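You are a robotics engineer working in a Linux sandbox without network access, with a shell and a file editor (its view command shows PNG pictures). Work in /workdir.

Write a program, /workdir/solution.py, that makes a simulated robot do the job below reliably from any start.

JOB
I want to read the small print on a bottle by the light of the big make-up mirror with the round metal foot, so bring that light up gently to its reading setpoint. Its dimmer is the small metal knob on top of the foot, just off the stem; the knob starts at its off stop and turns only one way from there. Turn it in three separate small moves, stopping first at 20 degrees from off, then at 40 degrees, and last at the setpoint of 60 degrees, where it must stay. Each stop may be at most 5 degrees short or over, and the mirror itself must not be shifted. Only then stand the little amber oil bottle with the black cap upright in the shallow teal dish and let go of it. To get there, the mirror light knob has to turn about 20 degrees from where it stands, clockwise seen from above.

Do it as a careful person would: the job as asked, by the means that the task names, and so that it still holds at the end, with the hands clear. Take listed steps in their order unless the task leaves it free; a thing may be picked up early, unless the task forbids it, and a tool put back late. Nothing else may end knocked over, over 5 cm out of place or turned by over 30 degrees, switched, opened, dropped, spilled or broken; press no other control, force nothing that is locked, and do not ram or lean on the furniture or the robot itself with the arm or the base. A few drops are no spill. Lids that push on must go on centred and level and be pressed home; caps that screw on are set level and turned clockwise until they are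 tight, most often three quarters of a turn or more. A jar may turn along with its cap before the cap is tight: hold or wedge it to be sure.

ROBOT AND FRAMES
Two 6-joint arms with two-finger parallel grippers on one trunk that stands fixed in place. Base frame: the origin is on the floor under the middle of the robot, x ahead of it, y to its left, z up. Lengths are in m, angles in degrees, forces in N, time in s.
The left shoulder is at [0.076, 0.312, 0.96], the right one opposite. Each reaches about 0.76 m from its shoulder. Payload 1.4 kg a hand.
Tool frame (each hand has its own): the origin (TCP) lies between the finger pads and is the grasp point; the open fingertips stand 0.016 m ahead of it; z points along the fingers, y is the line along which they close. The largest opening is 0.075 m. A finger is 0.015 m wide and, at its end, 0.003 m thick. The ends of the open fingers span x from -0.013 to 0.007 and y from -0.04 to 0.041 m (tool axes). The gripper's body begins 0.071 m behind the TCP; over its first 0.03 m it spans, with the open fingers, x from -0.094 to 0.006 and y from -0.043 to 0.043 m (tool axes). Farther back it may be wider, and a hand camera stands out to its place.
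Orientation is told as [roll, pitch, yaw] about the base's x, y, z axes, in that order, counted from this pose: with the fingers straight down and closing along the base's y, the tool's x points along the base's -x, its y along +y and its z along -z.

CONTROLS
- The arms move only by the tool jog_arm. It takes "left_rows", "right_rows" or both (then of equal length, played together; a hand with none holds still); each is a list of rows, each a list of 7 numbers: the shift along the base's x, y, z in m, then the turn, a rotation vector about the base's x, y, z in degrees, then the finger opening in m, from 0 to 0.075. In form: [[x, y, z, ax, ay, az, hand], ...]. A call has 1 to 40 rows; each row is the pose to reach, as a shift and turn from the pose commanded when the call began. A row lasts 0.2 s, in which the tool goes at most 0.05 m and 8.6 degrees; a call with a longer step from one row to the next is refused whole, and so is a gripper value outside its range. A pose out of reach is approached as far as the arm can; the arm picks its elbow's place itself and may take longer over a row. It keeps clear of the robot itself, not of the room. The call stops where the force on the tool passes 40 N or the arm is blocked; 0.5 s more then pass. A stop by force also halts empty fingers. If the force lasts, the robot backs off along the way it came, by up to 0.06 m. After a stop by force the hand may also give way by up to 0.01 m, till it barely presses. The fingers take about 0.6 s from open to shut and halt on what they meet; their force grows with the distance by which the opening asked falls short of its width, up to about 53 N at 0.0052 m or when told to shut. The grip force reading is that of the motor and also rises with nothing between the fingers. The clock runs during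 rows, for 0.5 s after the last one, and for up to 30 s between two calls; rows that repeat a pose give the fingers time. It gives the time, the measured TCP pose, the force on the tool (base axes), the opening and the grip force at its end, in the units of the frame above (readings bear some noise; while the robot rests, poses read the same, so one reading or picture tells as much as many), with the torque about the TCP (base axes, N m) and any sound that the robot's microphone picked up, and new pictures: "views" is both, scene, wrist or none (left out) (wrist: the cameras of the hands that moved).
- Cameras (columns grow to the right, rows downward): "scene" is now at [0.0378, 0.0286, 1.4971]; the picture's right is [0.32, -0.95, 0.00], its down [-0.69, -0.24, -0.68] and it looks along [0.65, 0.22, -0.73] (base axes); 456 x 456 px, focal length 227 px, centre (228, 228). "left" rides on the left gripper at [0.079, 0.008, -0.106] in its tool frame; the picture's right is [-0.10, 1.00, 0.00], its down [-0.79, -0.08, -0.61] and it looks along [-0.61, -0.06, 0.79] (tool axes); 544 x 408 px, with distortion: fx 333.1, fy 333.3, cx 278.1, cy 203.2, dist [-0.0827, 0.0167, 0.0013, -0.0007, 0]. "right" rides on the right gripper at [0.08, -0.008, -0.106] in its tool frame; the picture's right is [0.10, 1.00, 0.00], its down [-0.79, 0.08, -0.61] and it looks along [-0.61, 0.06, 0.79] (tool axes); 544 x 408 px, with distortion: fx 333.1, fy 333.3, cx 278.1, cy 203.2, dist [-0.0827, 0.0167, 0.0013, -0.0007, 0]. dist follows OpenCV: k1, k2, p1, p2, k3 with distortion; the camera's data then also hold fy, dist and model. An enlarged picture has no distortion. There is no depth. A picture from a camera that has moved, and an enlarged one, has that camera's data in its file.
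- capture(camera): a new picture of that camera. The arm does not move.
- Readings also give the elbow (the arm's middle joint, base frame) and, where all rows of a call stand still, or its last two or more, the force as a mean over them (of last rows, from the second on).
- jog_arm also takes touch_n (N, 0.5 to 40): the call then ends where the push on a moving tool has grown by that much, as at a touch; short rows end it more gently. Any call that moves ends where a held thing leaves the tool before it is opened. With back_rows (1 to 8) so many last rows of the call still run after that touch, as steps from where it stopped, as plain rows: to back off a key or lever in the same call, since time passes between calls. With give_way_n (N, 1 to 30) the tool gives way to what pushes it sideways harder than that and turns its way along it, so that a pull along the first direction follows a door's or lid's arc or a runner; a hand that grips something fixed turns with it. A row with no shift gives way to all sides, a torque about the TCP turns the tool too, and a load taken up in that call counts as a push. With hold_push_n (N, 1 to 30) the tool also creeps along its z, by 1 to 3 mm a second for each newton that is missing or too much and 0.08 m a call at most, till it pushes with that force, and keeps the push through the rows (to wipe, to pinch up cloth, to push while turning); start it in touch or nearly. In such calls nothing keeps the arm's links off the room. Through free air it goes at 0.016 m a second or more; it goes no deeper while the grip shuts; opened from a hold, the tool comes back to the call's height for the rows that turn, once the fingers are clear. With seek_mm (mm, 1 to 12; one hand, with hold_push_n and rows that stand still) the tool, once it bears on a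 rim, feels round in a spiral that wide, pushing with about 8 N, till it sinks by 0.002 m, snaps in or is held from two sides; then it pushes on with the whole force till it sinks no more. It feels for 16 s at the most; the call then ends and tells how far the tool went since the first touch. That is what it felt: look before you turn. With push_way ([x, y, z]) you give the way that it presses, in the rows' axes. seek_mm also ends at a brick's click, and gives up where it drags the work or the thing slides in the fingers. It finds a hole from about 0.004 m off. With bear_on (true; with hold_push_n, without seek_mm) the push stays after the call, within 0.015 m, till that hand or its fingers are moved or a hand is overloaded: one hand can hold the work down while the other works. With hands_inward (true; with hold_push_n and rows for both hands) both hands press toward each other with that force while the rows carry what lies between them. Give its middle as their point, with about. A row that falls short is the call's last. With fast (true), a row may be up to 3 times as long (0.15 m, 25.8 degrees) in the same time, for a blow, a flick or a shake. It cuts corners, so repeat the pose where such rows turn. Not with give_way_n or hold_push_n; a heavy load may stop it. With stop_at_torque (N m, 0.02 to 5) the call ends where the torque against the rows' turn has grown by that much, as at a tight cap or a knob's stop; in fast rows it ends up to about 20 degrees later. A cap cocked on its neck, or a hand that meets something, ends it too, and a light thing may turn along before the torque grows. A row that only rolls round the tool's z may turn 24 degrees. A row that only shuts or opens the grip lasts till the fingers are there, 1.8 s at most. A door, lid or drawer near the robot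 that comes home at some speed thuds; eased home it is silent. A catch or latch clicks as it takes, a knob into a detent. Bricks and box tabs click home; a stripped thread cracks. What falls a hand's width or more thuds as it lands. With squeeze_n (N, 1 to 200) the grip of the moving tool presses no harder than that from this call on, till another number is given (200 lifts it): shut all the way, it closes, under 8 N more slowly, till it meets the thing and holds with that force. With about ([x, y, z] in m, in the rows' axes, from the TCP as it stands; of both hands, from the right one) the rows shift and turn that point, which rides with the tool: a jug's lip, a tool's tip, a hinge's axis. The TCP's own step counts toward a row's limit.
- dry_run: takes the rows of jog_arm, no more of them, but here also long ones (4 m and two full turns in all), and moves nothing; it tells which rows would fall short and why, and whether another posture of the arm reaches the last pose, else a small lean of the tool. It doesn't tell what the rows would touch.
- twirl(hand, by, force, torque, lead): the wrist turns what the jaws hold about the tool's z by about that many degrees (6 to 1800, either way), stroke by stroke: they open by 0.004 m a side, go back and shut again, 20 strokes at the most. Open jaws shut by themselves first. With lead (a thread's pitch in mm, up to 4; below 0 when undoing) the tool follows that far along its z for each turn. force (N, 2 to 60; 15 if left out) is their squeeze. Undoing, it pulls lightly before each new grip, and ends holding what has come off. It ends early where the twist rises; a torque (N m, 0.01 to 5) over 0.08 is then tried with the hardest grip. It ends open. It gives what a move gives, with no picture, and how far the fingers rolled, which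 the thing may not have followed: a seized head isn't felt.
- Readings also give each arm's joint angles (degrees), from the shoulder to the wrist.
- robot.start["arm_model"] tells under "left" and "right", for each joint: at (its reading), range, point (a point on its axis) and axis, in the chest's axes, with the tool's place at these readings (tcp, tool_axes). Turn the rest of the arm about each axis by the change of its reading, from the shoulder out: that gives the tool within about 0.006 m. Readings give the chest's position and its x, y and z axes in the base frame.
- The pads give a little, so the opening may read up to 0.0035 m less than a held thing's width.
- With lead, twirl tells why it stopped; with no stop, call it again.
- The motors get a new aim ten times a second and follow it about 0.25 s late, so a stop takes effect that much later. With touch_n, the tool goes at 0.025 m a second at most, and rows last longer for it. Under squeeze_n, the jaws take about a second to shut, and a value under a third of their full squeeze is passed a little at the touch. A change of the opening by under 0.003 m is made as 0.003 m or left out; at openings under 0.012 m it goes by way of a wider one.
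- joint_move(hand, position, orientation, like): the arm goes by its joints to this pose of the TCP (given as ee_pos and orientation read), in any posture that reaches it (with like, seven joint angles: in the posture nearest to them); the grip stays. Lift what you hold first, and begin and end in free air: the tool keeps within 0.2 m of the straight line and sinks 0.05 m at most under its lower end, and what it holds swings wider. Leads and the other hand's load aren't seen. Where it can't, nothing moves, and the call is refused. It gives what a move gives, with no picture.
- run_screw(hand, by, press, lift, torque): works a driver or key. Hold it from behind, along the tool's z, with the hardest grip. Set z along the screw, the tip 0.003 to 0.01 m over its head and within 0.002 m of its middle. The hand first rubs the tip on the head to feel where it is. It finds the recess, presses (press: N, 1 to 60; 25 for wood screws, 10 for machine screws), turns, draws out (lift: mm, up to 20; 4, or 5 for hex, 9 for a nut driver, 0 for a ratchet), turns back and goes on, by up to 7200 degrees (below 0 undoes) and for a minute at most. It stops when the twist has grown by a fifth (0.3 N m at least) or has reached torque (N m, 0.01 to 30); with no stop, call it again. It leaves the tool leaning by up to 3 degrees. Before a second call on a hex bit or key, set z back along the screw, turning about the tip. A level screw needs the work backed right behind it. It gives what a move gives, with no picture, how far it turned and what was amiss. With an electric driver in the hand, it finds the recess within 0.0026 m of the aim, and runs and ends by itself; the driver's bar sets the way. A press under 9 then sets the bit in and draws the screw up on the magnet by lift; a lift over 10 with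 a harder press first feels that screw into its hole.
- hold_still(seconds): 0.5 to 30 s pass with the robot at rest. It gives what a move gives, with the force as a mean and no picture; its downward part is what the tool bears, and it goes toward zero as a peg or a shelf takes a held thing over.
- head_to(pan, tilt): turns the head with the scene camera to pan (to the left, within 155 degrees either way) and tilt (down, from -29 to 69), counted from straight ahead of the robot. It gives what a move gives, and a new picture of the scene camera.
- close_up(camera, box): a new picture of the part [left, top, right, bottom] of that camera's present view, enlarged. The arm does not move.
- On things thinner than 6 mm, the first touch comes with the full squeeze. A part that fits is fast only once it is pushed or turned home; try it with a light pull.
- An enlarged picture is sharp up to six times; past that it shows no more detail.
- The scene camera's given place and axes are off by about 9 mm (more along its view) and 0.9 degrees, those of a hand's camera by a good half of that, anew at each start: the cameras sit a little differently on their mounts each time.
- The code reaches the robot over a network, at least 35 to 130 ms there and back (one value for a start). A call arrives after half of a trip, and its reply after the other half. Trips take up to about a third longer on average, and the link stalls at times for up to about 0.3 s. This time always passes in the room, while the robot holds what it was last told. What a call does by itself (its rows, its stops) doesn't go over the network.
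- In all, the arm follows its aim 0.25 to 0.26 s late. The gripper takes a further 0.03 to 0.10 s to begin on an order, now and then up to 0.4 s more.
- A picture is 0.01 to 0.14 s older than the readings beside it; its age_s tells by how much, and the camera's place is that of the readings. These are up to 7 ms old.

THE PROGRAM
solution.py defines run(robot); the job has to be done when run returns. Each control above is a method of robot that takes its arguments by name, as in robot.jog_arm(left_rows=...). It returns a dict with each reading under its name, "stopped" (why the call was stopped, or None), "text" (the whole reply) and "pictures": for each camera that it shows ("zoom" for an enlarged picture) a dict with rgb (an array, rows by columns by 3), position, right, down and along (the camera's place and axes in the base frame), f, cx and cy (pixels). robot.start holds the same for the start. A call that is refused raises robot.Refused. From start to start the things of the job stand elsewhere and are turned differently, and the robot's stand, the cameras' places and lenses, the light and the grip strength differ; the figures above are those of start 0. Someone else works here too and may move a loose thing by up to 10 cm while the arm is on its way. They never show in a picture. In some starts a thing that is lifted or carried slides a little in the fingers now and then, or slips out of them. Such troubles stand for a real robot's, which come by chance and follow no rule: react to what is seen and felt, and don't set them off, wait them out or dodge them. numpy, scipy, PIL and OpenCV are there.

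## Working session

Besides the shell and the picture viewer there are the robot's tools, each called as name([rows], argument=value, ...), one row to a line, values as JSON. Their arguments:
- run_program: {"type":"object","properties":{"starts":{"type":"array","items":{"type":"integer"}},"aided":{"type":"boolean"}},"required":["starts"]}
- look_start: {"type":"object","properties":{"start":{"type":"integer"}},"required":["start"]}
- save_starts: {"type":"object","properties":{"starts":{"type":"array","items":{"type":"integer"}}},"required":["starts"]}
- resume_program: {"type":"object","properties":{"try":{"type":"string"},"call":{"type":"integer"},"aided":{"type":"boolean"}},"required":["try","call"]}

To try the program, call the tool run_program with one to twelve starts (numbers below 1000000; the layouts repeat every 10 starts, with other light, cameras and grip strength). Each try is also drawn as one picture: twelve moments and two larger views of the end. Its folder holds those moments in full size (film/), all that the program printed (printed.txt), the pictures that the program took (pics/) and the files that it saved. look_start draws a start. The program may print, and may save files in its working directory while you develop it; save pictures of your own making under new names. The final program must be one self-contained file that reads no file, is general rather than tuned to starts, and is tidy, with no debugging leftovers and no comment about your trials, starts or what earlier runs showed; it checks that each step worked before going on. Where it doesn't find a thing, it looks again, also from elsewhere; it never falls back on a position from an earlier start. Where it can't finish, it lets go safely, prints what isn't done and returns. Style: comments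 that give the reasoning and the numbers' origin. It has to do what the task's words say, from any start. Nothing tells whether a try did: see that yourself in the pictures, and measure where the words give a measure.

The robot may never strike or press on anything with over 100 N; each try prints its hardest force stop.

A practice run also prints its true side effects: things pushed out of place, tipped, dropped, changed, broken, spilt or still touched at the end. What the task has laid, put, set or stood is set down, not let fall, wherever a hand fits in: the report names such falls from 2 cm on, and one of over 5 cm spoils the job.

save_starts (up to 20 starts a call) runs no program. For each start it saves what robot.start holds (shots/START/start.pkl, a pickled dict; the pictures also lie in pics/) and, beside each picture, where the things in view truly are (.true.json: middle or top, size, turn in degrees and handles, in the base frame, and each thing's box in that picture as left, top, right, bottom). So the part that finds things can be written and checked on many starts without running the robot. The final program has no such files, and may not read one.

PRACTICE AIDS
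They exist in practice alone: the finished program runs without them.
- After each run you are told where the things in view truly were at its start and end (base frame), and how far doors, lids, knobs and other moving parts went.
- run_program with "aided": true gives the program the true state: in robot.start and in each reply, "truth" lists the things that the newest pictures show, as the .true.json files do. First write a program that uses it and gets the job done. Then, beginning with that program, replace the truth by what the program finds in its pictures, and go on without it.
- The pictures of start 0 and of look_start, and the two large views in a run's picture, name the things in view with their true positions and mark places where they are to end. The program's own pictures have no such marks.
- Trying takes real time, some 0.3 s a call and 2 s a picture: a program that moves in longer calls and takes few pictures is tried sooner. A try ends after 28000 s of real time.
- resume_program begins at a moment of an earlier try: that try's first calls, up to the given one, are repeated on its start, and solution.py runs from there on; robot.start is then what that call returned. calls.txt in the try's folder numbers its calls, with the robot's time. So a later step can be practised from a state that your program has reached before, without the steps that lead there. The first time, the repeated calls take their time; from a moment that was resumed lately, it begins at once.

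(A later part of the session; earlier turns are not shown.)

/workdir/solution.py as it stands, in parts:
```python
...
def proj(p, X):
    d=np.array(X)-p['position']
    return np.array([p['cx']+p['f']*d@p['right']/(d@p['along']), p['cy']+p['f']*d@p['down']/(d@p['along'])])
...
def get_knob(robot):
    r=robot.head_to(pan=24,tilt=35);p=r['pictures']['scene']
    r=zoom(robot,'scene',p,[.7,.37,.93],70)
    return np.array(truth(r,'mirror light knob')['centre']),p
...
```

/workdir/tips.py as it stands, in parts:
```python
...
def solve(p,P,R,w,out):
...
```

```bash
cd /workdir; mkdir -p src; cat > src/a_head.py <<'EOF'
"""Bring the make-up mirror's dimmer to 20, 40 and 60 degrees, then stand the oil bottle in the teal dish.

The left hand does all the work. Its readings are off by millimetres and degrees, so every
approach is steered by its own camera, which sees the fingertips and the thing in one picture.
Lengths are in m, angles in degrees, and places in the base frame unless said otherwise.
"""
import cv2
import numpy as np
from scipy.spatial.transform import Rotation

UP = np.array([0.0, 0.0, 1.0])
TOOL_DOWN = np.diag([-1.0, 1.0, -1.0])  # the tool's axes at orientation [0, 0, 0]
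COUNTER_Z = 0.90                        # height of the vanity top


class Unfinished(Exception):
    """A step could not be done or confirmed."""


# ------------------------------------------------------------------ geometry

def turn(vector):
    """Rotation matrix of a rotation vector in degrees."""
    return cv2.Rodrigues(np.radians(np.asarray(vector, float)))[0]


def turn_between(start, end):
    """Rotation vector in degrees, in base axes, that leads from one set of axes to another."""
    return Rotation.from_matrix(end @ start.T).as_rotvec(degrees=True)


def heading(azimuth):
    return turn(azimuth * UP)[:, 0]


def azimuth_of(vector):
    return np.degrees(np.arctan2(vector[1], vector[0]))


def wrapped(angle, period=360.0):
    return (angle + period / 2) % period - period / 2


def tool_axes(slant, azimuth):
    """Fingers leaning forward from straight down by slant, toward azimuth, closing horizontally."""
    return turn(azimuth * UP) @ turn([0, -slant, 0]) @ TOOL_DOWN


def arc(centre, radius, middle, half_span, count):
    """Points and tangents along a horizontal arc."""
    a = np.radians(middle + np.linspace(-half_span, half_span, count))
    return (centre + radius * np.c_[np.cos(a), np.sin(a), 0 * a], np.c_[-np.sin(a), np.cos(a), 0 * a])


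def line(start, end, count):
    """Points and tangents along a line, keeping off its ends, where other edges meet it."""
    along = end - start
    return (start + np.linspace(0.1, 0.9, count)[:, None] * along,
            np.tile(along / np.linalg.norm(along), (count, 1)))


def joined(edges):
    return np.vstack([e[0] for e in edges]), np.vstack([e[1] for e in edges])


# ------------------------------------------------------------------ pictures

class View:
    """A picture without distortion and the camera's pose. Pixel centres are at whole numbers."""

    def __init__(self, picture):
        self.rgb = picture["rgb"]
        self.f = picture["f"]
        self.centre = np.array([picture["cx"], picture["cy"]]) - 0.5
        self.eye = np.array(picture["position"], float)
        self.axes = Rotation.from_matrix(np.c_[picture["right"], picture["down"], picture["along"]]).as_matrix()
        self.size = np.array(self.rgb.shape[1::-1])
        self._gradients = {}

    def project(self, points):
        seen = (points - self.eye) @ self.axes
        return self.f * seen[..., :2] / np.maximum(seen[..., 2:], 1e-3) + self.centre

    def ray(self, pixels):
        flat = (np.asarray(pixels, float) - self.centre) / self.f
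        return np.concatenate([flat, np.ones_like(flat[..., :1])], axis=-1) @ self.axes.T

    def at_height(self, pixels, z):
        rays = self.ray(pixels)
        return self.eye + rays * (z - self.eye[2]) / rays[..., 2:]

    def normals(self, points, tangents):
        """Pixels of edge points and the unit normals of their edges in the picture."""
        pixels = self.project(points)
        along = self.project(points + 1e-4 * tangents) - pixels
        along /= np.linalg.norm(along, axis=-1, keepdims=True) + 1e-12
        return pixels, np.stack([-along[..., 1], along[..., 0]], axis=-1)

    def edge_field(self, blur):
        """Edge strength (0 to 1) and doubled direction at each pixel.

        Shiny metal may be lighter or darker than what lies behind it, so the sign of an edge is
        dropped. Logarithms make it independent of the light; a step of about 12 % counts half.
        """
        if blur not in self._gradients:
            smooth = cv2.GaussianBlur(np.log(self.rgb.astype(np.float32) + 20), (0, 0), blur)
            gx, gy = (cv2.Sobel(smooth, -1, *order) * (blur / 8) for order in ((1, 0), (0, 1)))
            xx, yy, xy = (gx * gx).sum(2), (gy * gy).sum(2), (gx * gy).sum(2)
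            self._gradients[blur] = np.dstack([xx - yy, 2 * xy]) / (xx + yy + 0.07 ** 2)[..., None]
        return self._gradients[blur]

    def edge_strength(self, pixels, normals, blur):
        """How well the picture has an edge with these normals at these pixels, from -1 to 1."""
        return (sample(self.edge_field(blur), pixels) * doubled(normals)).sum(-1)

    def holds(self, pixels, margin=2):
        return ((pixels >= margin) & (pixels < self.size - 1 - margin)).all(-1)


def doubled(normals):
    x, y = normals[..., 0], normals[..., 1]
    return np.stack([x * x - y * y, 2 * x * y], axis=-1)


def sample(image, pixels):
    """The image's values at any array of pixels; 0 outside it."""
    flat = pixels.reshape(-1, 2).astype(np.float32)
    values = [cv2.remap(image, flat[None, i:i + 30000], None, cv2.INTER_LINEAR)[0]  # OpenCV's limit is 32767
              for i in range(0, len(flat), 30000)]
    return np.concatenate(values).reshape(pixels.shape[:-1] + image.shape[2:])


def enlarged(robot, camera, whole, point, half_width):
    """Close-up that spans half_width to both sides of a point. whole is the camera's present View."""
    depth = (point - whole.eye) @ whole.axes[:, 2]
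    # Past six times a close-up gains no detail.
    half = whole.size / 2 * np.clip(2 * whole.f * half_width / depth / whole.size[0], 1 / 6, 1)
    middle = np.clip(whole.project(point) + 0.5, half, whole.size - half)
    box = [float(v) for v in (*(middle - half), *(middle + half))]
    return View(robot.close_up(camera=camera, box=box)["pictures"]["zoom"])


def best_shift(view, points, tangents, reach, blur):
    """Slides edges over the picture by up to reach pixels. Returns the best mean strength and its shift."""
    pixels, normals = view.normals(points, tangents)
    step = max(1, int(blur))
    count = int(reach / step)
    field = np.pad(view.edge_field(blur)[::step, ::step], ((2 * count + 1,) * 2,) * 2 + ((0, 0),))
    total = np.zeros((2 * count + 1,) * 2, np.float32)
    near = view.holds(pixels, -count * step + step)
    for (x, y), way in zip(np.round(pixels[near] / step).astype(int) + count + 1, doubled(normals[near])):
        window = field[y:y + 2 * count + 1, x:x + 2 * count + 1]
        total += window[..., 0] * np.float32(way[0]) + window[..., 1] * np.float32(way[1])
    y, x = np.unravel_index(total.argmax(), total.shape)
    return total.max() / len(points), (np.array([x, y]) - count) * step


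def nearest_edges(view, points, tangents, reach):
    """For each edge point, the pixel of the likeliest edge across it, its normal and a weight."""
    pixels, normals = view.normals(points, tangents)
    offsets = np.linspace(-2.5 * reach, 2.5 * reach, 51)
    strength = view.edge_strength(pixels[:, None] + offsets[:, None] * normals[:, None], normals[:, None], 1.2)
    strength = np.clip(strength, 0, 0.98)
    # Undoing the saturation finds the steepest place of a strong edge.
    steepness = np.sqrt(strength / (1 - strength))
    best = (steepness * np.exp(-0.5 * (offsets / (1.5 * reach)) ** 2)).argmax(1)
    weights = np.sqrt(strength[np.arange(len(best)), best]) * view.holds(pixels)
    return pixels + offsets[best, None] * normals, normals, weights


def fit_edges(views, model, spread, reaches):
    """Parameters with which model's edges lie on the edges in the views, and the mean strength there.

    model(parameters) gives points, tangents and a mask of those that can be seen. The parameters
    start at 0 and are expected within spread. reaches are the search widths in pixels of the
    successive rounds.
    """
    spread = np.asarray(spread, float)
    x = np.zeros(len(spread))
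    for reach in reaches:
        points, tangents, shown = model(x)
        nudged = [model(x + 0.01 * step)[0] for step in np.diag(spread)]
        slopes, misses, weights = [], [], []
        for view in views:
            found, normals, weight = nearest_edges(view, points, tangents, reach)
            here = view.project(points)
            slopes.append(np.array([((view.project(p) - here) * normals).sum(1) for p in nudged]).T / 0.01)
            misses.append(((found - here) * normals).sum(1))
            weights.append(weight * shown)
        slopes, misses, weights = np.vstack(slopes), np.concatenate(misses), np.concatenate(weights)
        step = np.zeros(len(x))
        for _ in range(6):  # Cauchy weights let reflections and hidden stretches drop out
            w = weights / (reach ** 2 + 4 * (misses - slopes @ step) ** 2)
            step = np.linalg.solve(slopes.T @ (w[:, None] * slopes) + np.eye(len(x)),
                                   slopes.T @ (w * misses) - x / spread)
        x = x + step * spread
    points, tangents, shown = model(x)
    strengths = []
    for view in views:
        pixels, normals = view.normals(points, tangents)
        strengths.append(view.edge_strength(pixels, normals, 1.2)[shown & view.holds(pixels)])
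    strengths = np.concatenate(strengths)
    return x, strengths.sum() / max(len(strengths), len(points) / 3)
EOF
cat > src/b_arm.py <<'EOF'


# ------------------------------------------------------------------ the arm

MOVING_JOINTS = [0, 1, 3, 4, 5, 6]  # the third of the seven readings is a fixed joint
# How far each joint trails its aim because of friction (measured; it varies by about half).
JOINT_LAG = np.array([0.17, 0.6, 0.6, 0.45, 0.2, 0.25])
OPEN = 0.075
# The point of a fingertip that is outermost in the hand camera, in the tool frame. It lies
# TIP_OUTSIDE beyond the pad's face. Measured in pictures at several openings.
TIP = np.array([0.006, 0.0, 0.015])
TIP_OUTSIDE = 0.00175


class Hand:
    """One arm with its camera. Poses that go in and out are true ones, as far as they are known.

    The hand is truly turned against its reading by skew (tool axes, about the camera), and the
    camera truly sits at mount in the tool frame. Both are learnt from pictures.
    """

    def __init__(self, robot, side):
        self.robot, self.side = robot, side
        self.reply = robot.start
        self.aim = self.read_pose()
        self.opening = min(OPEN, self.width)
        self.skew = np.eye(3)

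        position, axes = self.aim
        self.whole = View(robot.start["pictures"][side])
        self.given_mount = (self.whole.eye - position) @ axes
        self.mount = self.given_mount.copy()
        self.camera_axes = axes.T @ self.whole.axes

        model = robot.start["arm_model"][side]
        chest, chest_axes = np.array(robot.start["chest position"]), np.array(robot.start["chest axes"])
        self.model_angles = np.array(model["at"])[MOVING_JOINTS]
        self.joint_points = chest + np.array(model["point"])[MOVING_JOINTS] @ chest_axes
        self.joint_axes = np.array(model["axis"])[MOVING_JOINTS] @ chest_axes
        self.joint_axes /= np.linalg.norm(self.joint_axes, axis=1, keepdims=True)
        self.model_pose = self.aim
        self.limits = np.array(model["range"])[MOVING_JOINTS]
        self.limits[2, 0] = 15.0  # the elbow is straight at 14 degrees
        self.shoulder = self.joint_points[0]

    # readings

    @property
    def width(self):
        return self.reply[self.side + "_gripper_width"]

    def read_pose(self):
        angles = self.reply[self.side + "_orientation"]
        return (np.array(self.reply[self.side + "_ee_pos"]),
                Rotation.from_euler("xyz", angles, degrees=True).as_matrix() @ TOOL_DOWN)

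    def pose(self):
        position, axes = self.read_pose()
        return position + axes @ (self.mount - self.skew @ self.mount), axes @ self.skew

    def as_read(self, position, axes):
        read_axes = axes @ self.skew.T
        return position + (axes - read_axes) @ self.mount, read_axes

    # kinematics, in poses as read

    def forward(self, angles):
        """TCP, tool axes and Jacobian (with 0.3 m to the radian) at these joint angles."""
        axes, shift, ways, points = np.eye(3), np.zeros(3), [], []
        for way, point, angle in zip(self.joint_axes, self.joint_points, angles - self.model_angles):
            ways.append(axes @ way)
            points.append(axes @ point + shift)
            axes = axes @ turn(way * angle)
            shift = points[-1] - axes @ point
        tcp = axes @ self.model_pose[0] + shift
        jacobian = np.vstack([np.cross(ways, tcp - np.array(points)).T, 0.3 * np.array(ways).T])
        return tcp, axes @ self.model_pose[1], jacobian

    def inverse(self, position, axes):
        """Joint angles for a pose, near the present ones, and by how much they miss it."""
        angles = np.array(self.reply[self.side + "_joint angles"])[MOVING_JOINTS]
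        for _ in range(60):
            tcp, reached, jacobian = self.forward(angles)
            miss = np.r_[position - tcp, 0.3 * np.radians(turn_between(reached, axes))]
            if np.linalg.norm(miss) < 2e-5:
                break
            step = np.degrees(np.linalg.solve(jacobian.T @ jacobian + 1e-5 * np.eye(6), jacobian.T @ miss))
            angles = np.clip(angles + step / max(1, np.abs(step).max() / 15), *self.limits.T)
        return angles, np.linalg.norm(miss)

    def reaches(self, position, axes, spare=4.0):
        """Whether the pose can be taken with every joint spare degrees from its ends."""
        angles, miss = self.inverse(*self.as_read(position, axes))
        return miss < 5e-4 and np.abs(angles[:, None] - self.limits).min() > spare

    # moves

    def play(self, poses, **options):
        """Runs through poses as read. Returns whether the call ran to its end."""
        rows = [[*map(float, position - self.aim[0]), *map(float, turn_between(self.aim[1], axes)), self.opening]
                for position, axes in poses]
        self.reply = self.robot.jog_arm(**{self.side + "_rows": rows}, **options)
        done = not self.reply["stopped"] and not any("out of reach" in key for key in self.reply)
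        if not done: log("NOT DONE", self.reply["stopped"], [(k, v) for k, v in self.reply.items() if "reach" in k])  #DEV
        # A call that ends early leaves the arm's aim where the arm is.
        self.aim = poses[-1] if done else self.read_pose()
        return done

    def straight_to(self, position, axes, step, rest=2):
        """Rows from the present aim to a pose as read: step long, 5 degrees at most, then rest rows still."""
        shift, swing = position - self.aim[0], turn_between(self.aim[1], axes)
        count = int(np.clip(np.ceil(max(np.linalg.norm(shift) / step, np.linalg.norm(swing) / 5)), 1, 40 - rest))
        return [(self.aim[0] + t * shift, turn(t * swing) @ self.aim[1])
                for t in [*np.linspace(0, 1, count + 1)[1:], *[1.0] * rest]]

    def move(self, position, axes, step=0.025, **options):
        return self.play(self.straight_to(*self.as_read(position, axes), step), **options)

    def settle(self, position, axes, within=0.001, tries=8, step=0.01):
        """Goes to a pose and works off what friction leaves over. Returns the distance left."""
        goal = self.as_read(position, axes)
        wanted = self.inverse(*goal)[0]
        for _ in range(tries):
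            now = self.read_pose()
            if np.linalg.norm(goal[0] - now[0]) < within and np.linalg.norm(turn_between(now[1], goal[1])) < 1.0:
                break
            angles = self.inverse(*now)[0]
            way = np.sign(wanted - angles) * (np.abs(wanted - angles) > 0.04)
            # A joint moves only once its aim leads it by its lag: keep a lead that is already
            # there, or else give it one that errs on the short side.
            lead = np.maximum(way * (self.inverse(*self.aim)[0] - angles), 0.6 * JOINT_LAG)
            lead = way * np.minimum(lead, 2.5 * JOINT_LAG)
            self.play(self.straight_to(*self.forward(wanted + lead)[:2], step))
            log("      settle", ((self.read_pose()[0] - goal[0]) * 1000).round(1), (self.inverse(*self.read_pose())[0] - wanted).round(2))  #DEV
        return np.linalg.norm(goal[0] - self.read_pose()[0])

    def set_fingers(self, opening, **options):
        self.opening = opening
        self.play([self.aim] * 4, **options)

    # the camera

    def place(self, view):
        """Gives a picture of this camera its true pose."""
        position, axes = self.pose()
        view.eye, view.axes = position + axes @ self.mount, axes @ self.camera_axes
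        return view

    def look(self, point, half_width):
        return self.place(enlarged(self.robot, self.side, self.place(self.whole), point, half_width))

    def find_mount(self):
        """Learns where the camera sits from the two fingertips, seen against something bright."""
        position, axes = self.pose()
        tips = [TIP + [0, side * (self.width / 2 + TIP_OUTSIDE), 0] for side in (-1, 1)]
        view = self.look(position + axes @ TIP, self.width / 2 + 0.022)
        pixels = [fingertip(view, view.project(position + axes @ tip)) for tip in tips]
        if pixels[0] is None or pixels[1] is None:
            return False
        rays = view.ray(pixels) @ axes
        depths = np.linalg.lstsq(np.c_[-rays[0], rays[1]], tips[1] - tips[0], rcond=None)[0]
        mount = TIP - depths @ rays / 2
        slack = np.linalg.norm(depths[1] * rays[1] - depths[0] * rays[0] - (tips[1] - tips[0]))
        log("mount", ((mount - self.given_mount) * 1000).round(1), round(slack * 1000, 2))  #DEV
        # The mount is off by about 5 mm and half a degree; more means a wrong corner was taken.
        if slack > 0.003 or np.linalg.norm(mount - self.given_mount) > 0.025:
            return False
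        self.mount = mount
        return True


def fingertip(view, guess):
    """Top pixel of the black finger that comes up from below near guess, or None."""
    half, fine = int(0.11 * view.f), 4  # the mount's error moves a tip by under 0.11 rad
    corner = np.maximum(guess.astype(int) - half, 0)
    patch = view.rgb[corner[1]:corner[1] + 2 * half, corner[0]:corner[0] + 2 * half].mean(2).astype(np.float32)
    patch = cv2.resize(cv2.GaussianBlur(patch, (0, 0), 0.7), None, fx=fine, fy=fine, interpolation=cv2.INTER_CUBIC)
    dark, bright = np.percentile(patch[-3 * fine:], 10), np.median(patch[:half * fine // 2])
    _, labels = cv2.connectedComponents((patch < 0.6 * dark + 0.4 * bright).astype(np.uint8))
    entering = labels[-1][labels[-1] > 0]
    if bright < 2 * dark or not len(entering):
        return None
    rows, columns = np.nonzero(labels == np.bincount(entering).argmax())
    if rows.min() == 0:
        return None
    top = rows < rows.min() + 0.0025 * view.f * fine
    return corner + np.array([columns[top].mean() + 0.5, rows.min()]) / fine - 0.5
EOF
cat > src/c_mirror.py <<'EOF'


# ------------------------------------------------------------------ the mirror and its knob

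# The mirror's own frame: origin under the stem, x toward its back, z up. All sizes were measured
# by fitting these outlines to close pictures. Circles are (radius, height, half of the arc seen).
FOOT_RADIUS, FOOT_HEIGHT = 0.070, 0.040
CIRCLES = [(0.0692, 0.0, 66), (FOOT_RADIUS, FOOT_HEIGHT, 69),
           (0.0238, 0.0491, 75), (0.0134, 0.0575, 69), (0.0130, 0.0669, 69)]
# Flanks of the foot, cone, neck and stem: (lower radius, lower height, upper radius, upper height).
FLANKS = [(FOOT_RADIUS, 0.003, FOOT_RADIUS, 0.039), (0.0238, 0.0491, 0.0154, 0.0575),
          (0.0134, 0.0575, 0.0130, 0.0669), (0.0110, 0.076, 0.0108, 0.14)]
KNOB = np.array([-0.0481, 0.0090, 0.0])
KNOB_RADIUS, KNOB_BOTTOM, KNOB_SHOULDER, KNOB_TOP = 0.00935, 0.046, 0.0612, 0.065
RIDGE_PITCH = 30.0  # twelve ridges; the black pointer is on the one that faces forward at off


class Mirror:
    """Where the mirror stands, which way its back faces, and the knob's angle from off."""

    def __init__(self, origin, yaw=0.0):
        self.origin, self.yaw, self.angle = origin, yaw, 0.0

    def knob(self, height):
        return self.origin + turn(self.yaw * UP) @ KNOB + height * UP

    def body_edges(self, eye):
        toward, distance = azimuth_of(eye - self.origin), np.linalg.norm((eye - self.origin)[:2])
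        edges = [arc(self.origin + z * UP, r, toward, span, 12 + int(400 * r)) for r, z, span in CIRCLES]
        for side in (-1, 1):
            for r0, z0, r1, z1 in FLANKS:
                out = heading(toward + side * np.degrees(np.arccos(r0 / distance)))
                edges.append(line(self.origin + r0 * out + z0 * UP, self.origin + r1 * out + z1 * UP,
                                  4 + int(280 * (z1 - z0))))
        return joined(edges)

    def knob_edges(self, eye, ridges=None):
        """The knob's outline and ridges. ridges numbers them; by default those that face the eye."""
        bottom, shoulder = self.knob(KNOB_BOTTOM), self.knob(KNOB_SHOULDER)
        toward = azimuth_of(eye - bottom)
        edges = [arc(centre, 0.98 * KNOB_RADIUS, toward, 50, 10) for centre in (bottom, shoulder)]
        for ridge in self.facing_ridges(eye) if ridges is None else ridges:
            out = KNOB_RADIUS * heading(self.pointing() + RIDGE_PITCH * ridge)
            edges.append(line(bottom + out, shoulder + out, 10))
        return joined(edges)

    def pointing(self):
        return self.yaw + 180 - self.angle

    def facing_ridges(self, eye):
        off = wrapped(self.pointing() + RIDGE_PITCH * np.arange(12) - azimuth_of(eye - self.knob(0)))
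        return np.flatnonzero(np.abs(off) < 100)  # a ridge shows while one of its two faces does

    def behind_knob(self, eye, points):
        sight, axis = points - eye, self.knob(0)
        closest = eye + sight * ((sight[:, :2] @ (axis - eye)[:2]) / (sight[:, :2] ** 2).sum(1))[:, None]
        return ((np.linalg.norm((closest - axis)[:, :2], axis=1) < KNOB_RADIUS + 0.0005)
                & (closest[:, 2] < axis[2] + KNOB_TOP) & (points[:, 2] > axis[2] + KNOB_BOTTOM))

    def pointer_darkness(self, view):
        """How much darker the pointer's blade is than the knob's top at both sides, in logarithms."""
        out = heading(self.pointing())
        blade = self.knob(0.0638) + np.linspace(0.0070, 0.0086, 5)[:, None] * out
        across = view.axes[:, 0]
        grey = np.log(sample(view.rgb, view.project(np.stack([blade + s * across for s in (0, -0.002, 0.002)])))
                      .mean((1, 2)) + 10)
        return grey[1:].mean() - grey[0]


def shifted(view, shift):
    """Turns a view's camera so that what is projected into it moves by shift pixels."""
    view.axes = view.axes @ turn(np.degrees([shift[1], -shift[0], 0]) / view.f)


def match_coarsely(view, edges, reach, rolls):
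    """Turns the view's camera till the edges lie roughly on the picture; reach is in degrees."""
    axes, sight = view.axes, edges[0].mean(0) - view.eye
    trials = []
    for roll in rolls:
        view.axes = turn(roll * sight / np.linalg.norm(sight)) @ axes
        trials.append((*best_shift(view, *edges, np.radians(reach) * view.f, 3.0), view.axes))
    _, shift, view.axes = max(trials, key=lambda trial: trial[0])
    shifted(view, shift)


def fit_mirror(views, mirror, with_knob, reaches, hidden):
    """Moves the views' camera, and turns the knob, till the outlines fit. Returns the mean edge strength."""
    eye, pivot, angle = views[0].eye, mirror.knob(KNOB_BOTTOM), mirror.angle
    body = mirror.body_edges(eye)
    ridges = mirror.facing_ridges(eye)
    shown = ~mirror.behind_knob(eye, body[0]) & ~hidden(body[0])
    if with_knob:
        shown = np.r_[shown, ~hidden(mirror.knob_edges(eye, ridges)[0])]

    def model(x):
        mirror.angle = angle + x[6]
        points, tangents = joined([body, mirror.knob_edges(eye, ridges)]) if with_knob else body
        return (points - pivot) @ turn(x[:3]).T + pivot + x[3:6], tangents @ turn(x[:3]).T, shown

    x, strength = fit_edges(views, model, [2, 2, 2, 0.005, 0.005, 0.005, 5], reaches)
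    mirror.angle = angle + x[6]
    for view in views:
        view.eye, view.axes = (view.eye - pivot - x[3:6]) @ turn(x[:3]) + pivot, turn(x[:3]).T @ view.axes
    return strength


def adopt(hand, mirror, view):
    """Takes over a fitted camera pose: its turn as the hand's skew, its shift as the mirror's place."""
    position, axes = hand.pose()
    mirror.origin = mirror.origin + position + axes @ hand.mount - view.eye
    hand.skew = hand.read_pose()[1].T @ view.axes @ hand.camera_axes.T


def finger_shadow(hand):
    """A test for which points the fingers hide from the hand's camera."""
    position, axes = hand.pose()
    half = hand.width / 2

    def hidden(points):
        sight = (points - position) @ axes - hand.mount
        # Where the line of sight enters the fingers' slab (x = 0.007) and leaves it (x = -0.02).
        near, far = (hand.mount + sight * ((x - hand.mount[0]) / np.minimum(sight[:, :1], -1e-6))
                     for x in (0.007, -0.02))
        before = (sight[:, 0] + hand.mount[0] < 0.007) & (near[:, 2] < 0.017)
        # A finger thickens from 3 mm at its tip by about 0.45 mm for each mm toward its root.
        outer = half + 0.004 + 0.45 * (0.016 - near[:, 2])
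        far_y = np.where(sight[:, 0] + hand.mount[0] < -0.02, far[:, 1], 0)
        return before & (np.maximum(np.abs(near[:, 1]), np.abs(far_y)) > half) & (np.abs(near[:, 1]) < outer)

    return hidden


def survey_mirror(hand, mirror):
    """First fit in the hand's camera, whose turn may be off by ten degrees, with the mirror's yaw unknown."""
    view = hand.look(mirror.origin + 0.05 * UP, 0.125)
    hidden = finger_shadow(hand)
    REC.append(("survey", view.__dict__.copy(), mirror.__dict__.copy(), hand_state(hand)))  #DEV
    match_coarsely(view, mirror.body_edges(view.eye), 11, np.arange(-12, 13, 2))
    fit_mirror([view], mirror, False, (5, 4, 3, 2), hidden)
    trials = []
    facing = azimuth_of(mirror.origin - view.eye)
    for mirror.yaw in facing + np.arange(-70, 70, 0.5):
        outline = view.edge_strength(*view.normals(*mirror.knob_edges(view.eye)), 1.2).mean()
        trials.append((outline + 0.15 * mirror.pointer_darkness(view), mirror.yaw))
    mirror.yaw = max(trials)[1]
    strength = fit_mirror([view], mirror, True, (2, 1.5, 1), hidden)
    log("survey", round(strength, 2), max(trials), "angle", round(mirror.angle, 1))  #DEV
    mirror.angle = 0.0
    DRAW([view], mirror, hidden)  #DEV
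    if strength > 0.25:
        adopt(hand, mirror, view)
    return strength > 0.25


def track_mirror(hand, mirror):
    """Refits the mirror from near by, and reads the knob's angle. Returns whether both were seen well."""
    wide = hand.look(mirror.origin + 0.05 * UP, 0.095)
    hidden = finger_shadow(hand)
    REC.append(("wide", wide.__dict__.copy(), mirror.__dict__.copy(), hand_state(hand)))  #DEV
    points, tangents = mirror.body_edges(wide.eye)
    shown = ~hidden(points)
    match_coarsely(wide, (points[shown], tangents[shown]), 4, (-2, 0, 2))
    fit_mirror([wide], mirror, False, (5, 3, 2), hidden)
    near = hand.look(hand.place(hand.whole).eye + hand.whole.axes @ wide.axes.T @ (mirror.knob(0.057) - wide.eye), 0.024)
    REC.append(("near", near.__dict__.copy()))  #DEV
    near.eye, near.axes = wide.eye, wide.axes
    trials = []
    for mirror.angle in np.arange(-15, 100, 1.0):
        for side in np.arange(-0.002, 0.0021, 0.00025):
            near.eye = wide.eye + side * wide.axes[:, 0]
            outline = near.edge_strength(*near.normals(*mirror.knob_edges(near.eye)), 2.0).mean()
            trials.append((outline + 0.15 * mirror.pointer_darkness(near), mirror.angle, side))
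    _, mirror.angle, side = max(trials)
    near.eye = wide.eye = wide.eye + side * wide.axes[:, 0]
    strength = fit_mirror([wide, near], mirror, True, (3, 2, 1.5, 1, 1), hidden)
    darkness = mirror.pointer_darkness(near)
    DRAW([wide, near], mirror, hidden)  #DEV
    before = mirror.knob(0), hand.skew  #DEV
    good = strength > 0.2 and darkness > 0.4
    if good:
        adopt(hand, mirror, wide)
    log("   track s %.2f dark %.2f coarse %.0f angle %.1f TRUE %s" % (strength, darkness, max(trials)[1], mirror.angle, TRUE(hand.robot)), "dk", ((mirror.knob(0) - before[0]) * 1000).round(1), "dskew", turn_between(before[1], hand.skew).round(1), "skew", turn_between(np.eye(3), hand.skew).round(1), tip_rel(hand, mirror))  #DEV
    return good
EOF
cat > src/dev.py <<'EOF'


# ---- development only
import pickle
np.set_printoptions(precision=4, suppress=True, linewidth=250)
REC = []; NDRAW = [0]
def log(*a):
    with open('log.txt', 'a') as f: print(*a, file=f)
def hand_state(h): return dict(read=h.read_pose(), skew=h.skew.copy(), mount=h.mount.copy(), width=h.width, cam=h.camera_axes, true=TRUE(h.robot))
class Spy:
    def __init__(s, r): s._r = r; s.known = {}; s.note(r.start)
    def note(s, rep):
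        for t in rep.get('truth', []) if isinstance(rep, dict) else []: s.known[t['name']] = t
    def __getattr__(s, k):
        v = getattr(s._r, k)
        if k in ('start', 'Refused'): return v
        def f(**kw):
            rep = v(**kw); s.note(rep)
            if rep.get('stopped') or 'sound' in rep.get('text', ''): log('  >>', k, rep.get('stopped'), [(a, b) for a, b in rep.items() if 'sound' in a])
            return rep
        return f
def TRUE(robot):
    k = getattr(robot, 'known', {})
    return k.get('mirror light knob', {}).get('now'), k.get('mirror light knob', {}).get('centre')
def tip_rel(hand, mirror):
    p, R = hand.pose(); az = azimuth_of(np.cross(R[:, 1], UP)); d = p + R @ TIP - mirror.knob(0)
    return "tip", np.round([d @ heading(az) * 1000, d @ heading(az + 90) * 1000, d[2] * 1000], 1), "az %.1f" % (az - mirror.yaw), "F", hand.reply['left_wrist_force'], hand.width
def DRAW(views, mirror, hidden):
    ims = []
    for v in views:
        im = v.rgb[:, :, ::-1].copy(); P = joined([mirror.body_edges(v.eye), mirror.knob_edges(v.eye)])[0]
        for u, h in zip(v.project(P), hidden(P)): cv2.circle(im, tuple(np.round(u * 4).astype(int)), 4, (0, 0, 255) if h else (0, 255, 0), -1, cv2.LINE_AA, 2)
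        ims.append(im[::-1, ::-1])
    cv2.imwrite('fit%02d.jpg' % NDRAW[0], np.hstack(ims)); NDRAW[0] += 1
def dump():
    for r in REC: r[1].pop('_gradients', None)
    pickle.dump(REC, open('rec.pkl', 'wb'))
EOF
cat > e5.py <<'EOF'
def grip_pose(mirror, slant, az, back=0., up=0.):
    R = tool_axes(slant, az)
    return mirror.knob(0.0518 + up) + (0.002 - back) * heading(az) - R @ TIP, R
def run(robot):
    robot = Spy(robot)
    try: go(robot)
    finally: dump()
def go(robot):
    sp = View(robot.head_to(pan=24, tilt=35)['pictures']['scene']); enlarged(robot, 'scene', sp, np.array([.7, .37, .93]), .25)
    K = np.array(TRUE(robot)[1]); h = Hand(robot, 'left'); az = azimuth_of(K - h.shoulder)
    m = Mirror(np.r_[K[:2] + [.047, 0], .9])
    p, R = h.pose()
    if p[2] < 1: h.move(np.r_[p[:2], 1.02], R)
    h.move(np.array([.38, .36, 1.05]), tool_axes(25, az))
    h.move(K - .21 * heading(az) + .06 * UP, tool_axes(15, az)); log(h.find_mount())
    h.move(K - .17 * heading(az) + .06 * UP, tool_axes(30, az))
    if not survey_mirror(h, m): return
    slant = next(s for s in range(52, 70, 2) if all(h.reaches(*grip_pose(m, s, az + d, -.005), spare=10) for d in (-12, 12)))
    log('slant', slant, 'yaw', m.yaw, az)
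    h.move(*grip_pose(m, slant, az + 10, .07, .02))
    if not track_mirror(h, m): return
    h.set_fingers(.045)
    for i in range(3):
        h.settle(*grip_pose(m, slant, az + 10, .015, .012), within=.003)
        if not track_mirror(h, m): return
        for k in range(3):
            h.settle(*grip_pose(m, slant, az + 10))
            if not track_mirror(h, m): return
            if np.linalg.norm(h.pose()[0] - grip_pose(m, slant, az + 10)[0]) < .002: break
        log('close'); h.set_fingers(0., squeeze_n=20); track_mirror(h, m)
        p, R = h.pose(); c = m.knob(0); log('turn')
        h.play([h.as_read(c + turn(-t * UP) @ (p - c), turn(-t * UP) @ R) for t in [*np.linspace(0, 20, 11)[1:], 20, 20]])
        log('  read turn', turn_between(R, h.pose()[1]).round(1), h.reply['left_ft_torque']); track_mirror(h, m)
        log('open'); h.set_fingers(.045); track_mirror(h, m)
        h.move(*grip_pose(m, slant, az - 10, .015, .012), step=.01)
EOF
cat src/a_head.py src/b_arm.py src/c_mirror.py src/dev.py e5.py > solution.py; python3 -c "import solution"
```

```text
(no output)
```

run_program(starts=[0], aided=true)

```text
start 0: the program ran to its end; ended at 89 s after 78 calls; force stops 0; side effects: none; picture: runs/007_start0/film.png
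truly, at the start (base frame, m): oil dropper bottle middle [0.381, 0.109, 0.94], turned -83.0 degrees; ring dish middle [0.481, 0.136, 0.909], turned -64.0 degrees; white face cloth middle [0.471, 0.362, 0.907], its own corners [[0.339, 0.254, 0.905], [0.343, 0.258, 0.91], [0.637, 0.327, 0.908], [0.633, 0.33, 0.903]], 50% lying open; main cupboard inner door middle [0.388, -0.246, 0.592], turned to 0.0 degrees (shut 0.0, open 100.0); lid middle [0.381, 0.109, 0.974], turned -83.0 degrees; basin plug middle [0.55, 0.567, 0.751], turned -83.0 degrees; main cupboard outer door middle [0.431, -0.611, 0.592], turned to 0.0 degrees (shut 0.0, open 92.0); corner cupboard inner door middle [0.301, 0.495, 0.592], turned to 0.0 degrees (shut 0.0, open 100.0)
truly, at the end (base frame, m): mirror light knob middle [0.671, 0.388, 0.955], turned to 32.9 degrees (shut 0.0, open 90.0); oil dropper bottle middle [0.381, 0.109, 0.94], turned -83.0 degrees; ring dish middle [0.481, 0.136, 0.909], turned -64.0 degrees; lighted make-up mirror middle [0.719, 0.38, 1.096], turned -89.0 degrees; flosser base cord middle [0.814, 0.372, 0.999]; power flosser middle [0.753, 0.522, 1.036], turned -71.0 degrees; white face cloth middle [0.471, 0.362, 0.907], its own corners [[0.339, 0.254, 0.905], [0.343, 0.258, 0.91], [0.637, 0.327, 0.908], [0.633, 0.33, 0.903]], 50% lying open; mirror cord middle [0.806, 0.277, 1.041]; hand soap bottle middle [0.742, 0.647, 0.982], turned -63.0 degrees; soap pump middle [0.74, 0.648, 1.095], slid to -0.0 (shut 0.0, open 0.012); main cupboard inner door middle [0.388, -0.246, 0.592], turned to 0.0 degrees (shut 0.0, open 100.0); basin plug middle [0.55, 0.567, 0.751], turned -83.0 degrees; lighted mirror head middle [0.719, 0.38, 1.282], turned to 29.6 degrees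 (shut -10.0, open 32.0); top vanity drawer middle [0.515, 0.145, 0.771], slid to 0.0 (shut 0.0, open 0.38); corner tap lever middle [0.7, 0.739, 1.01], turned to -0.0 degrees (shut 0.0, open 24.0); lid middle [0.381, 0.109, 0.974], turned -83.0 degrees
truly, parts that move: main cupboard inner door turns from 0 (shut) to 100 (open) degrees: 0 at the start, 0 to 0 on the way, 0 at the end; main cupboard outer door turns from 0 (shut) to 92 (open) degrees: 0 at the start, 0 to 0 on the way, 0 at the end; corner cupboard inner door turns from 0 (shut) to 100 (open) degrees: 0 at the start, 0 to 0 on the way, 0 at the end; mirror light knob turns from 0 (shut) to 90 (open) degrees: 0 at the start, 0 to 32.9 on the way, 32.9 at the end; top vanity drawer slides from 0 (shut) to 380 (open) mm: 0 at the start, 0 to 0 on the way, 0 at the end; flosser button slides from 0 (shut) to 2 (open) mm: -0 at the start, -0 to -0 on the way, -0 at the end; lighted mirror head turns from -10 (shut) to 32 (open) degrees: 29.6 at the start, 29.6 to 29.6 on the way, 29.6 at the end; soap pump slides from 0 (shut) to 12 (open) mm: -0 at the start, -0 to -0 on the way, -0 at the end
```

```bash
cd /workdir; cat $(ls -d runs/* | tail -1)/log.txt | cut -c1-260
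```

```text
mount [-5.6 -2.1  4.3] 0.55
True
survey 0.53 (np.float64(0.6456855934695218), np.float64(3.057088565545051)) angle 1.2
slant 52 yaw 3.057088565545051 8.195733229818723
   track s 0.62 dark 0.95 coarse -1 angle 0.0 TRUE (0.0, [0.671, 0.388, 0.955]) dk [ 2.5 -2.5 -8.9] dskew [ 0.9  0.8 -0.4] skew [-1.8 -3.9 -0. ] ('tip', array([-71. ,   5.1,  85.9]), 'az 14.6', 'F', [-1.7, 0.0, 0.9], 0.0751)
      settle [-2.1 -0.  -0.6] [ 0.02 -0.62  1.19 -0.56  0.19  0.16]
   track s 0.60 dark 0.99 coarse 1 angle 0.1 TRUE (0.0, [0.671, 0.388, 0.955]) dk [-0.3  1.8  0.3] dskew [0.1 0.4 0.2] skew [-1.6 -3.5  0.2] ('tip', array([-15.5,  -1.7,  62. ]), 'az 15.1', 'F', [-7.8, -1.9, -2.6], 0.0451)
      settle [ 0.9 -0.9  0.5] [ 0.16  0.67 -1.51  1.19  0.3   0.12]
      settle [ 2.7 -0.4 -1.7] [ 0.01  0.47 -0.27 -0.53 -0.23 -0.08]
      settle [-0.  -1.  -2.1] [ 0.05 -0.1   0.65 -0.57 -0.11  0.19]
      settle [-0.1 -0.7 -2.3] [ 0.04 -0.1   0.69 -0.6  -0.02  0.19]
      settle [-1.2 -0.5 -1.8] [-0.   -0.11  0.41 -0.01 -0.12  0.  ]
      settle [ 2.6 -0.4  6.9] [ 0.03 -0.15 -0.76 -0.02 -0.1   0.04]
      settle [ 0.6 -0.5 -2.1] [ 0.05  0.04  0.46 -0.6   0.02  0.11]
      settle [-1.4 -0.6 -1. ] [ 0.   -0.06  0.08  0.37 -0.13  0.02]
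   track s 0.59 dark 1.17 coarse 0 angle 0.2 TRUE (0.0, [0.671, 0.388, 0.955]) dk [-1.9 -0.6  1.7] dskew [-0.2  0.1  0.3] skew [-1.8 -3.3  0.5] ('tip', array([ 2.3, -0.2, 48.7]), 'az 15.0', 'F', [-1.5, -0.5, -1.1], 0.0451)
      settle [ 0.8 -0.7 -4.2] [ 0.08  0.69 -0.53  0.29  0.05  0.12]
      settle [-0.5 -0.8 -4. ] [ 0.04  0.01  0.74 -0.52 -0.08  0.13]
      settle [-1.  -0.8 -4.3] [ 0.05 -0.02  0.8  -0.44 -0.03  0.02]
      settle [ 1.1 -0.5  6. ] [ 0.03 -0.16 -0.8   0.48 -0.08  0.02]
      settle [-0.3 -0.5 -0.1] [ 0.09  0.06 -0.17  0.29  0.2   0.09]
   track s 0.58 dark 0.79 coarse 0 angle 0.4 TRUE (0.0, [0.671, 0.388, 0.955]) dk [ 0.5 -0.8 -0.4] dskew [ 0.1 -0.1  0.1] skew [-1.7 -3.5  0.5] ('tip', array([ 1.3,  0.2, 52.4]), 'az 15.1', 'F', [-0.3, -0.3, 0.7], 0.0451)
close
   track s 0.53 dark 0.78 coarse -2 angle 0.2 TRUE (0.0, [0.671, 0.388, 0.955]) dk [-0.3  0.3  0.1] dskew [-0.1 -0.  -0.1] skew [-1.8 -3.5  0.4] ('tip', array([ 1.4,  0.1, 52.3]), 'az 15.2', 'F', [-1.5, -0.8, 0.5], 0.0178)
turn
  read turn [ -0.3  -0.5 -19.1] [-0.14, -0.06, 0.06]
   track s 0.62 dark 0.87 coarse 16 angle 15.4 TRUE (15.6, [0.671, 0.388, 0.955]) dk [-0.1  0.9  0.3] dskew [-1.5  0.4  0.8] skew [-3.3 -3.1  1.3] ('tip', array([ 1.4,  0.1, 52.3]), 'az -3.3', 'F', [-5.8, -1.5, -2.2], 0.0178)
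open
   track s 0.60 dark 0.67 coarse 15 angle 15.4 TRUE (15.6, [0.671, 0.388, 0.955]) dk [0.3 0.4 0.3] dskew [-0.1 -0.1  0. ] skew [-3.3 -3.2  1.3] ('tip', array([ 1.6,  0. , 54.1]), 'az -3.8', 'F', [-6.8, -2.2, -1.4], 0.0448)
      settle [-0.3  1.5 -2.3] [-0.15  0.16  0.14 -0.12 -0.07 -0.23]
   track s 0.57 dark 1.22 coarse 14 angle 15.7 TRUE (15.6, [0.671, 0.388, 0.955]) dk [ 2.8 -2.5 -2.3] dskew [ 1.3 -0.3 -1.3] skew [-2.  -3.5 -0. ] ('tip', array([-14.7,   3.8,  64.6]), 'az 14.9', 'F', [2.3, 1.0, -0.4], 0.0448)
      settle [-1.7 -1.1  1.1] [ 0.08 -0.45  0.45  0.14  0.04  0.27]
      settle [1.5 0.9 3. ] [-0.04 -0.06 -0.26 -0.24  0.04 -0.17]
      settle [-0.6 -0.4 -1.6] [ 0.05  0.06  0.09  0.1   0.02 -0.07]
      settle [1.2 0.9 2.2] [-0.05  0.06 -0.4  -0.01  0.06 -0.02]
      settle [ 0.4 -0.1  0. ] [ 0.03  0.07 -0.11 -0.02  0.03 -0.06]
   track s 0.57 dark 0.96 coarse 16 angle 15.9 TRUE (15.6, [0.671, 0.388, 0.955]) dk [-3.1 -0.3  1.9] dskew [0.  0.1 0.3] skew [-2.  -3.4  0.3] ('tip', array([ 5.4, -1.4, 49.7]), 'az 14.9', 'F', [5.4, 0.9, 0.8], 0.0448)
      settle [ 1.6  1.  -3.8] [-0.07  0.95 -1.02  0.43  0.03 -0.04]
      settle [-2.  -0.4 -2.3] [ 0.03 -0.48  1.27 -0.64  0.06 -0.07]
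      settle [-2.6  0.1 -2.3] [-0.09 -0.36  0.91 -0.12 -0.2  -0.04]
      settle [0.8 0.  4.3] [ 0.07 -0.17 -0.41  0.14  0.21 -0.01]
      settle [-0.5  1.1 -4.7] [-0.1   0.16  0.64 -0.54  0.02 -0.07]
      settle [-1.8 -0.8 -4.3] [0.08 0.12 0.38 0.18 0.13 0.04]
      settle [-1.3  0.4 -3.1] [-0.04 -0.01  0.51 -0.14  0.05 -0.02]
      settle [ 0.6 -0.1  2.8] [ 0.03  0.06 -0.64  0.43  0.04  0.01]
   track s 0.59 dark 1.03 coarse 17 angle 15.8 TRUE (15.6, [0.671, 0.388, 0.955]) dk [0.4 0.7 0. ] dskew [ 0.1 -0.1  0. ] skew [-1.9 -3.5  0.3] ('tip', array([ 2. , -1. , 54.8]), 'az 15.1', 'F', [-3.1, -0.7, -2.0], 0.0448)
      settle [0.3 0.5 0.5] [-0.03 -0.18  0.36 -0.44  0.06  0.08]
   track s 0.58 dark 1.04 coarse 17 angle 15.8 TRUE (15.6, [0.671, 0.388, 0.955]) dk [-0.1  1.  -0.7] dskew [0.2 0.1 0.1] skew [-1.7 -3.4  0.4] ('tip', array([ 2.2, -1.1, 52.8]), 'az 15.1', 'F', [3.3, -0.3, 1.9], 0.0448)
close
   track s 0.30 dark 1.04 coarse 45 angle 45.9 TRUE (15.7, [0.671, 0.388, 0.955]) dk [2.8 3.  2.2] dskew [ 0.4 -2.9 -3.3] skew [-1.4 -6.3 -3. ] ('tip', array([-3.1,  0.4, 53.3]), 'az 17.0', 'F', [-9.9, -0.4, 0.3], 0.0178)
turn
  read turn [ -0.4  -0.7 -18.8] [-0.21, 0.03, 0.06]
   track s 0.60 dark 0.05 coarse 3 angle 2.6 TRUE (32.9, [0.671, 0.388, 0.955]) dk [0. 0. 0.] dskew [0. 0. 0.] skew [-1.4 -6.3 -3. ] ('tip', array([-2.2, -0.2, 54.3]), 'az -1.9', 'F', [-5.2, -1.2, -2.0], 0.0178)
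open
   track s 0.52 dark 0.22 coarse 9 angle 11.4 TRUE (32.9, [0.671, 0.388, 0.955]) dk [0. 0. 0.] dskew [0. 0. 0.] skew [-1.4 -6.3 -3. ] ('tip', array([-2.8, -0.4, 55.3]), 'az -2.4', 'F', [-6.4, -2.2, -1.6], 0.0448)
      settle [-1.1  1.1  5.1] [-0.09 -0.31 -0.55  0.74  0.07 -0.11]
      settle [-1.4  0.7 -1.6] [-0.08 -0.26  0.72 -0.29 -0.02 -0.15]
   track s 0.44 dark -0.25 coarse 30 angle 31.8 TRUE (32.9, [0.671, 0.388, 0.955]) dk [0. 0. 0.] dskew [0. 0. 0.] skew [-1.4 -6.3 -3. ] ('tip', array([-14.1,   1.1,  62.2]), 'az 15.1', 'F', [0.8, 0.3, 1.0], 0.0448)
```

```bash
cd /workdir; python3 -c "
import cv2,numpy as np
cv2.imwrite('w/a.png',np.vstack([cv2.imread('runs/007_start0/fit%02d.jpg'%i) for i in (4,6,12)]))"
```

```text
(no output)
```

View /workdir/w/a.png

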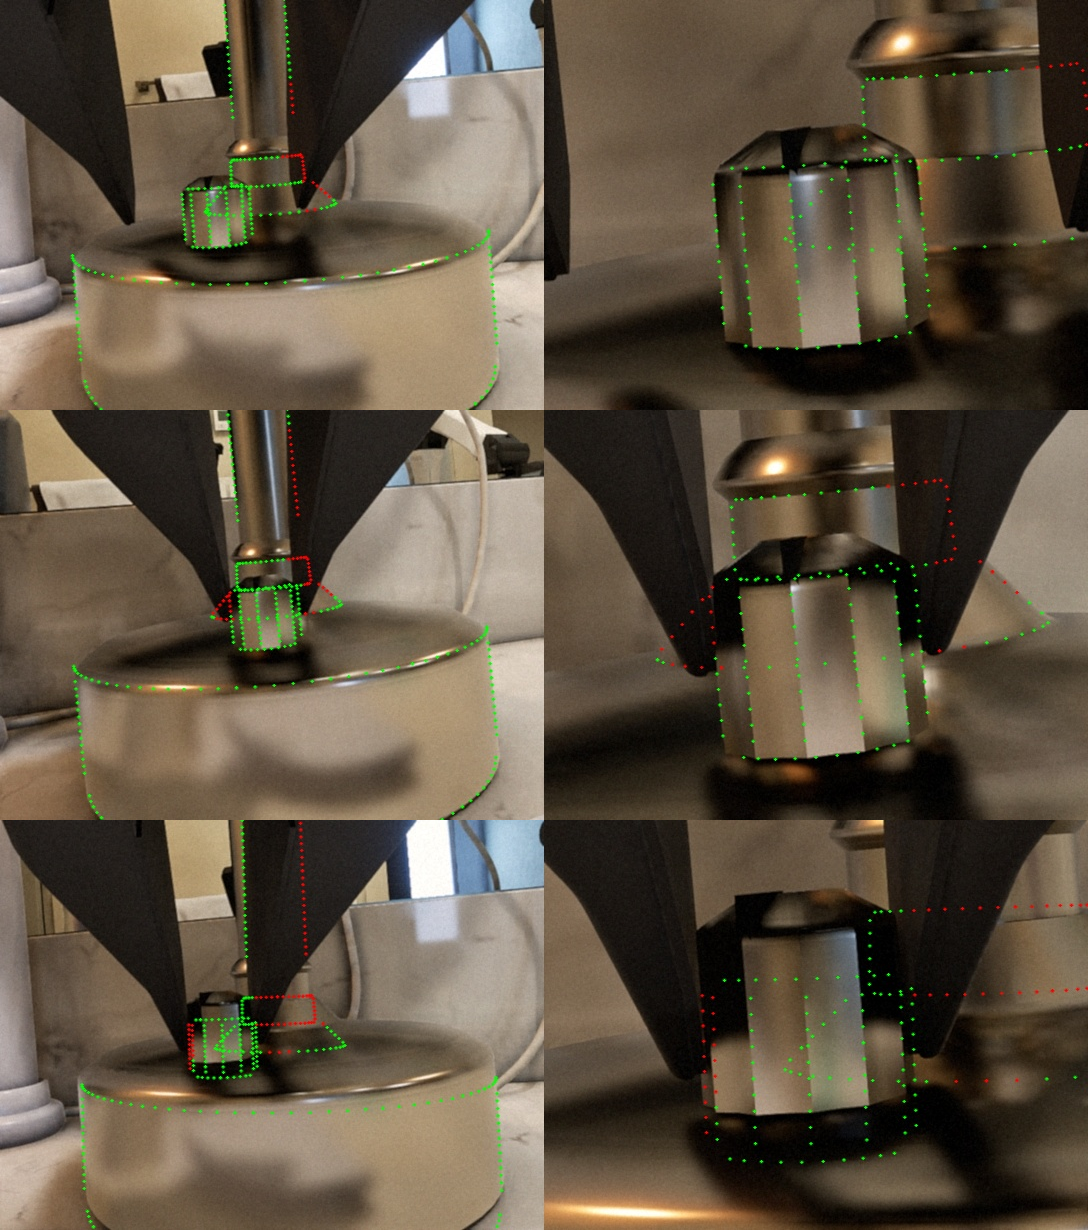

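```bash
cd /workdir; cat > e6.py <<'EOF'
def run(robot):
    h = Hand(robot, 'left'); az=8
    h.move(np.array([.38, .36, 1.05]), tool_axes(25, az))
    h.move(np.array([.62, .30, 1.0]), tool_axes(55, az))
    q0=h.inverse(*h.aim)[0]; out={}
    for j in (0,1,2,3,4):
        for st in ((.15,.5) if j in (1,2,3) else (.1,)):
            L=[]
            for k in [*range(1,13),*range(11,-7,-1),*range(-5,1)] if st<.3 else [1,2,3,4,3,2,1,0,-1,-2,-1,0]:
                q=q0.copy();q[j]+=st*k
                h.play([h.forward(q)[:2]]*3)
                L.append((st*k,h.inverse(*h.read_pose())[0]-q0))
            out[j,st]=L
    pickle.dump(out,open('d.pkl','wb'))
EOF
cat src/a_head.py src/b_arm.py src/dev.py e6.py > solution.py
```

```text
(no output)
```

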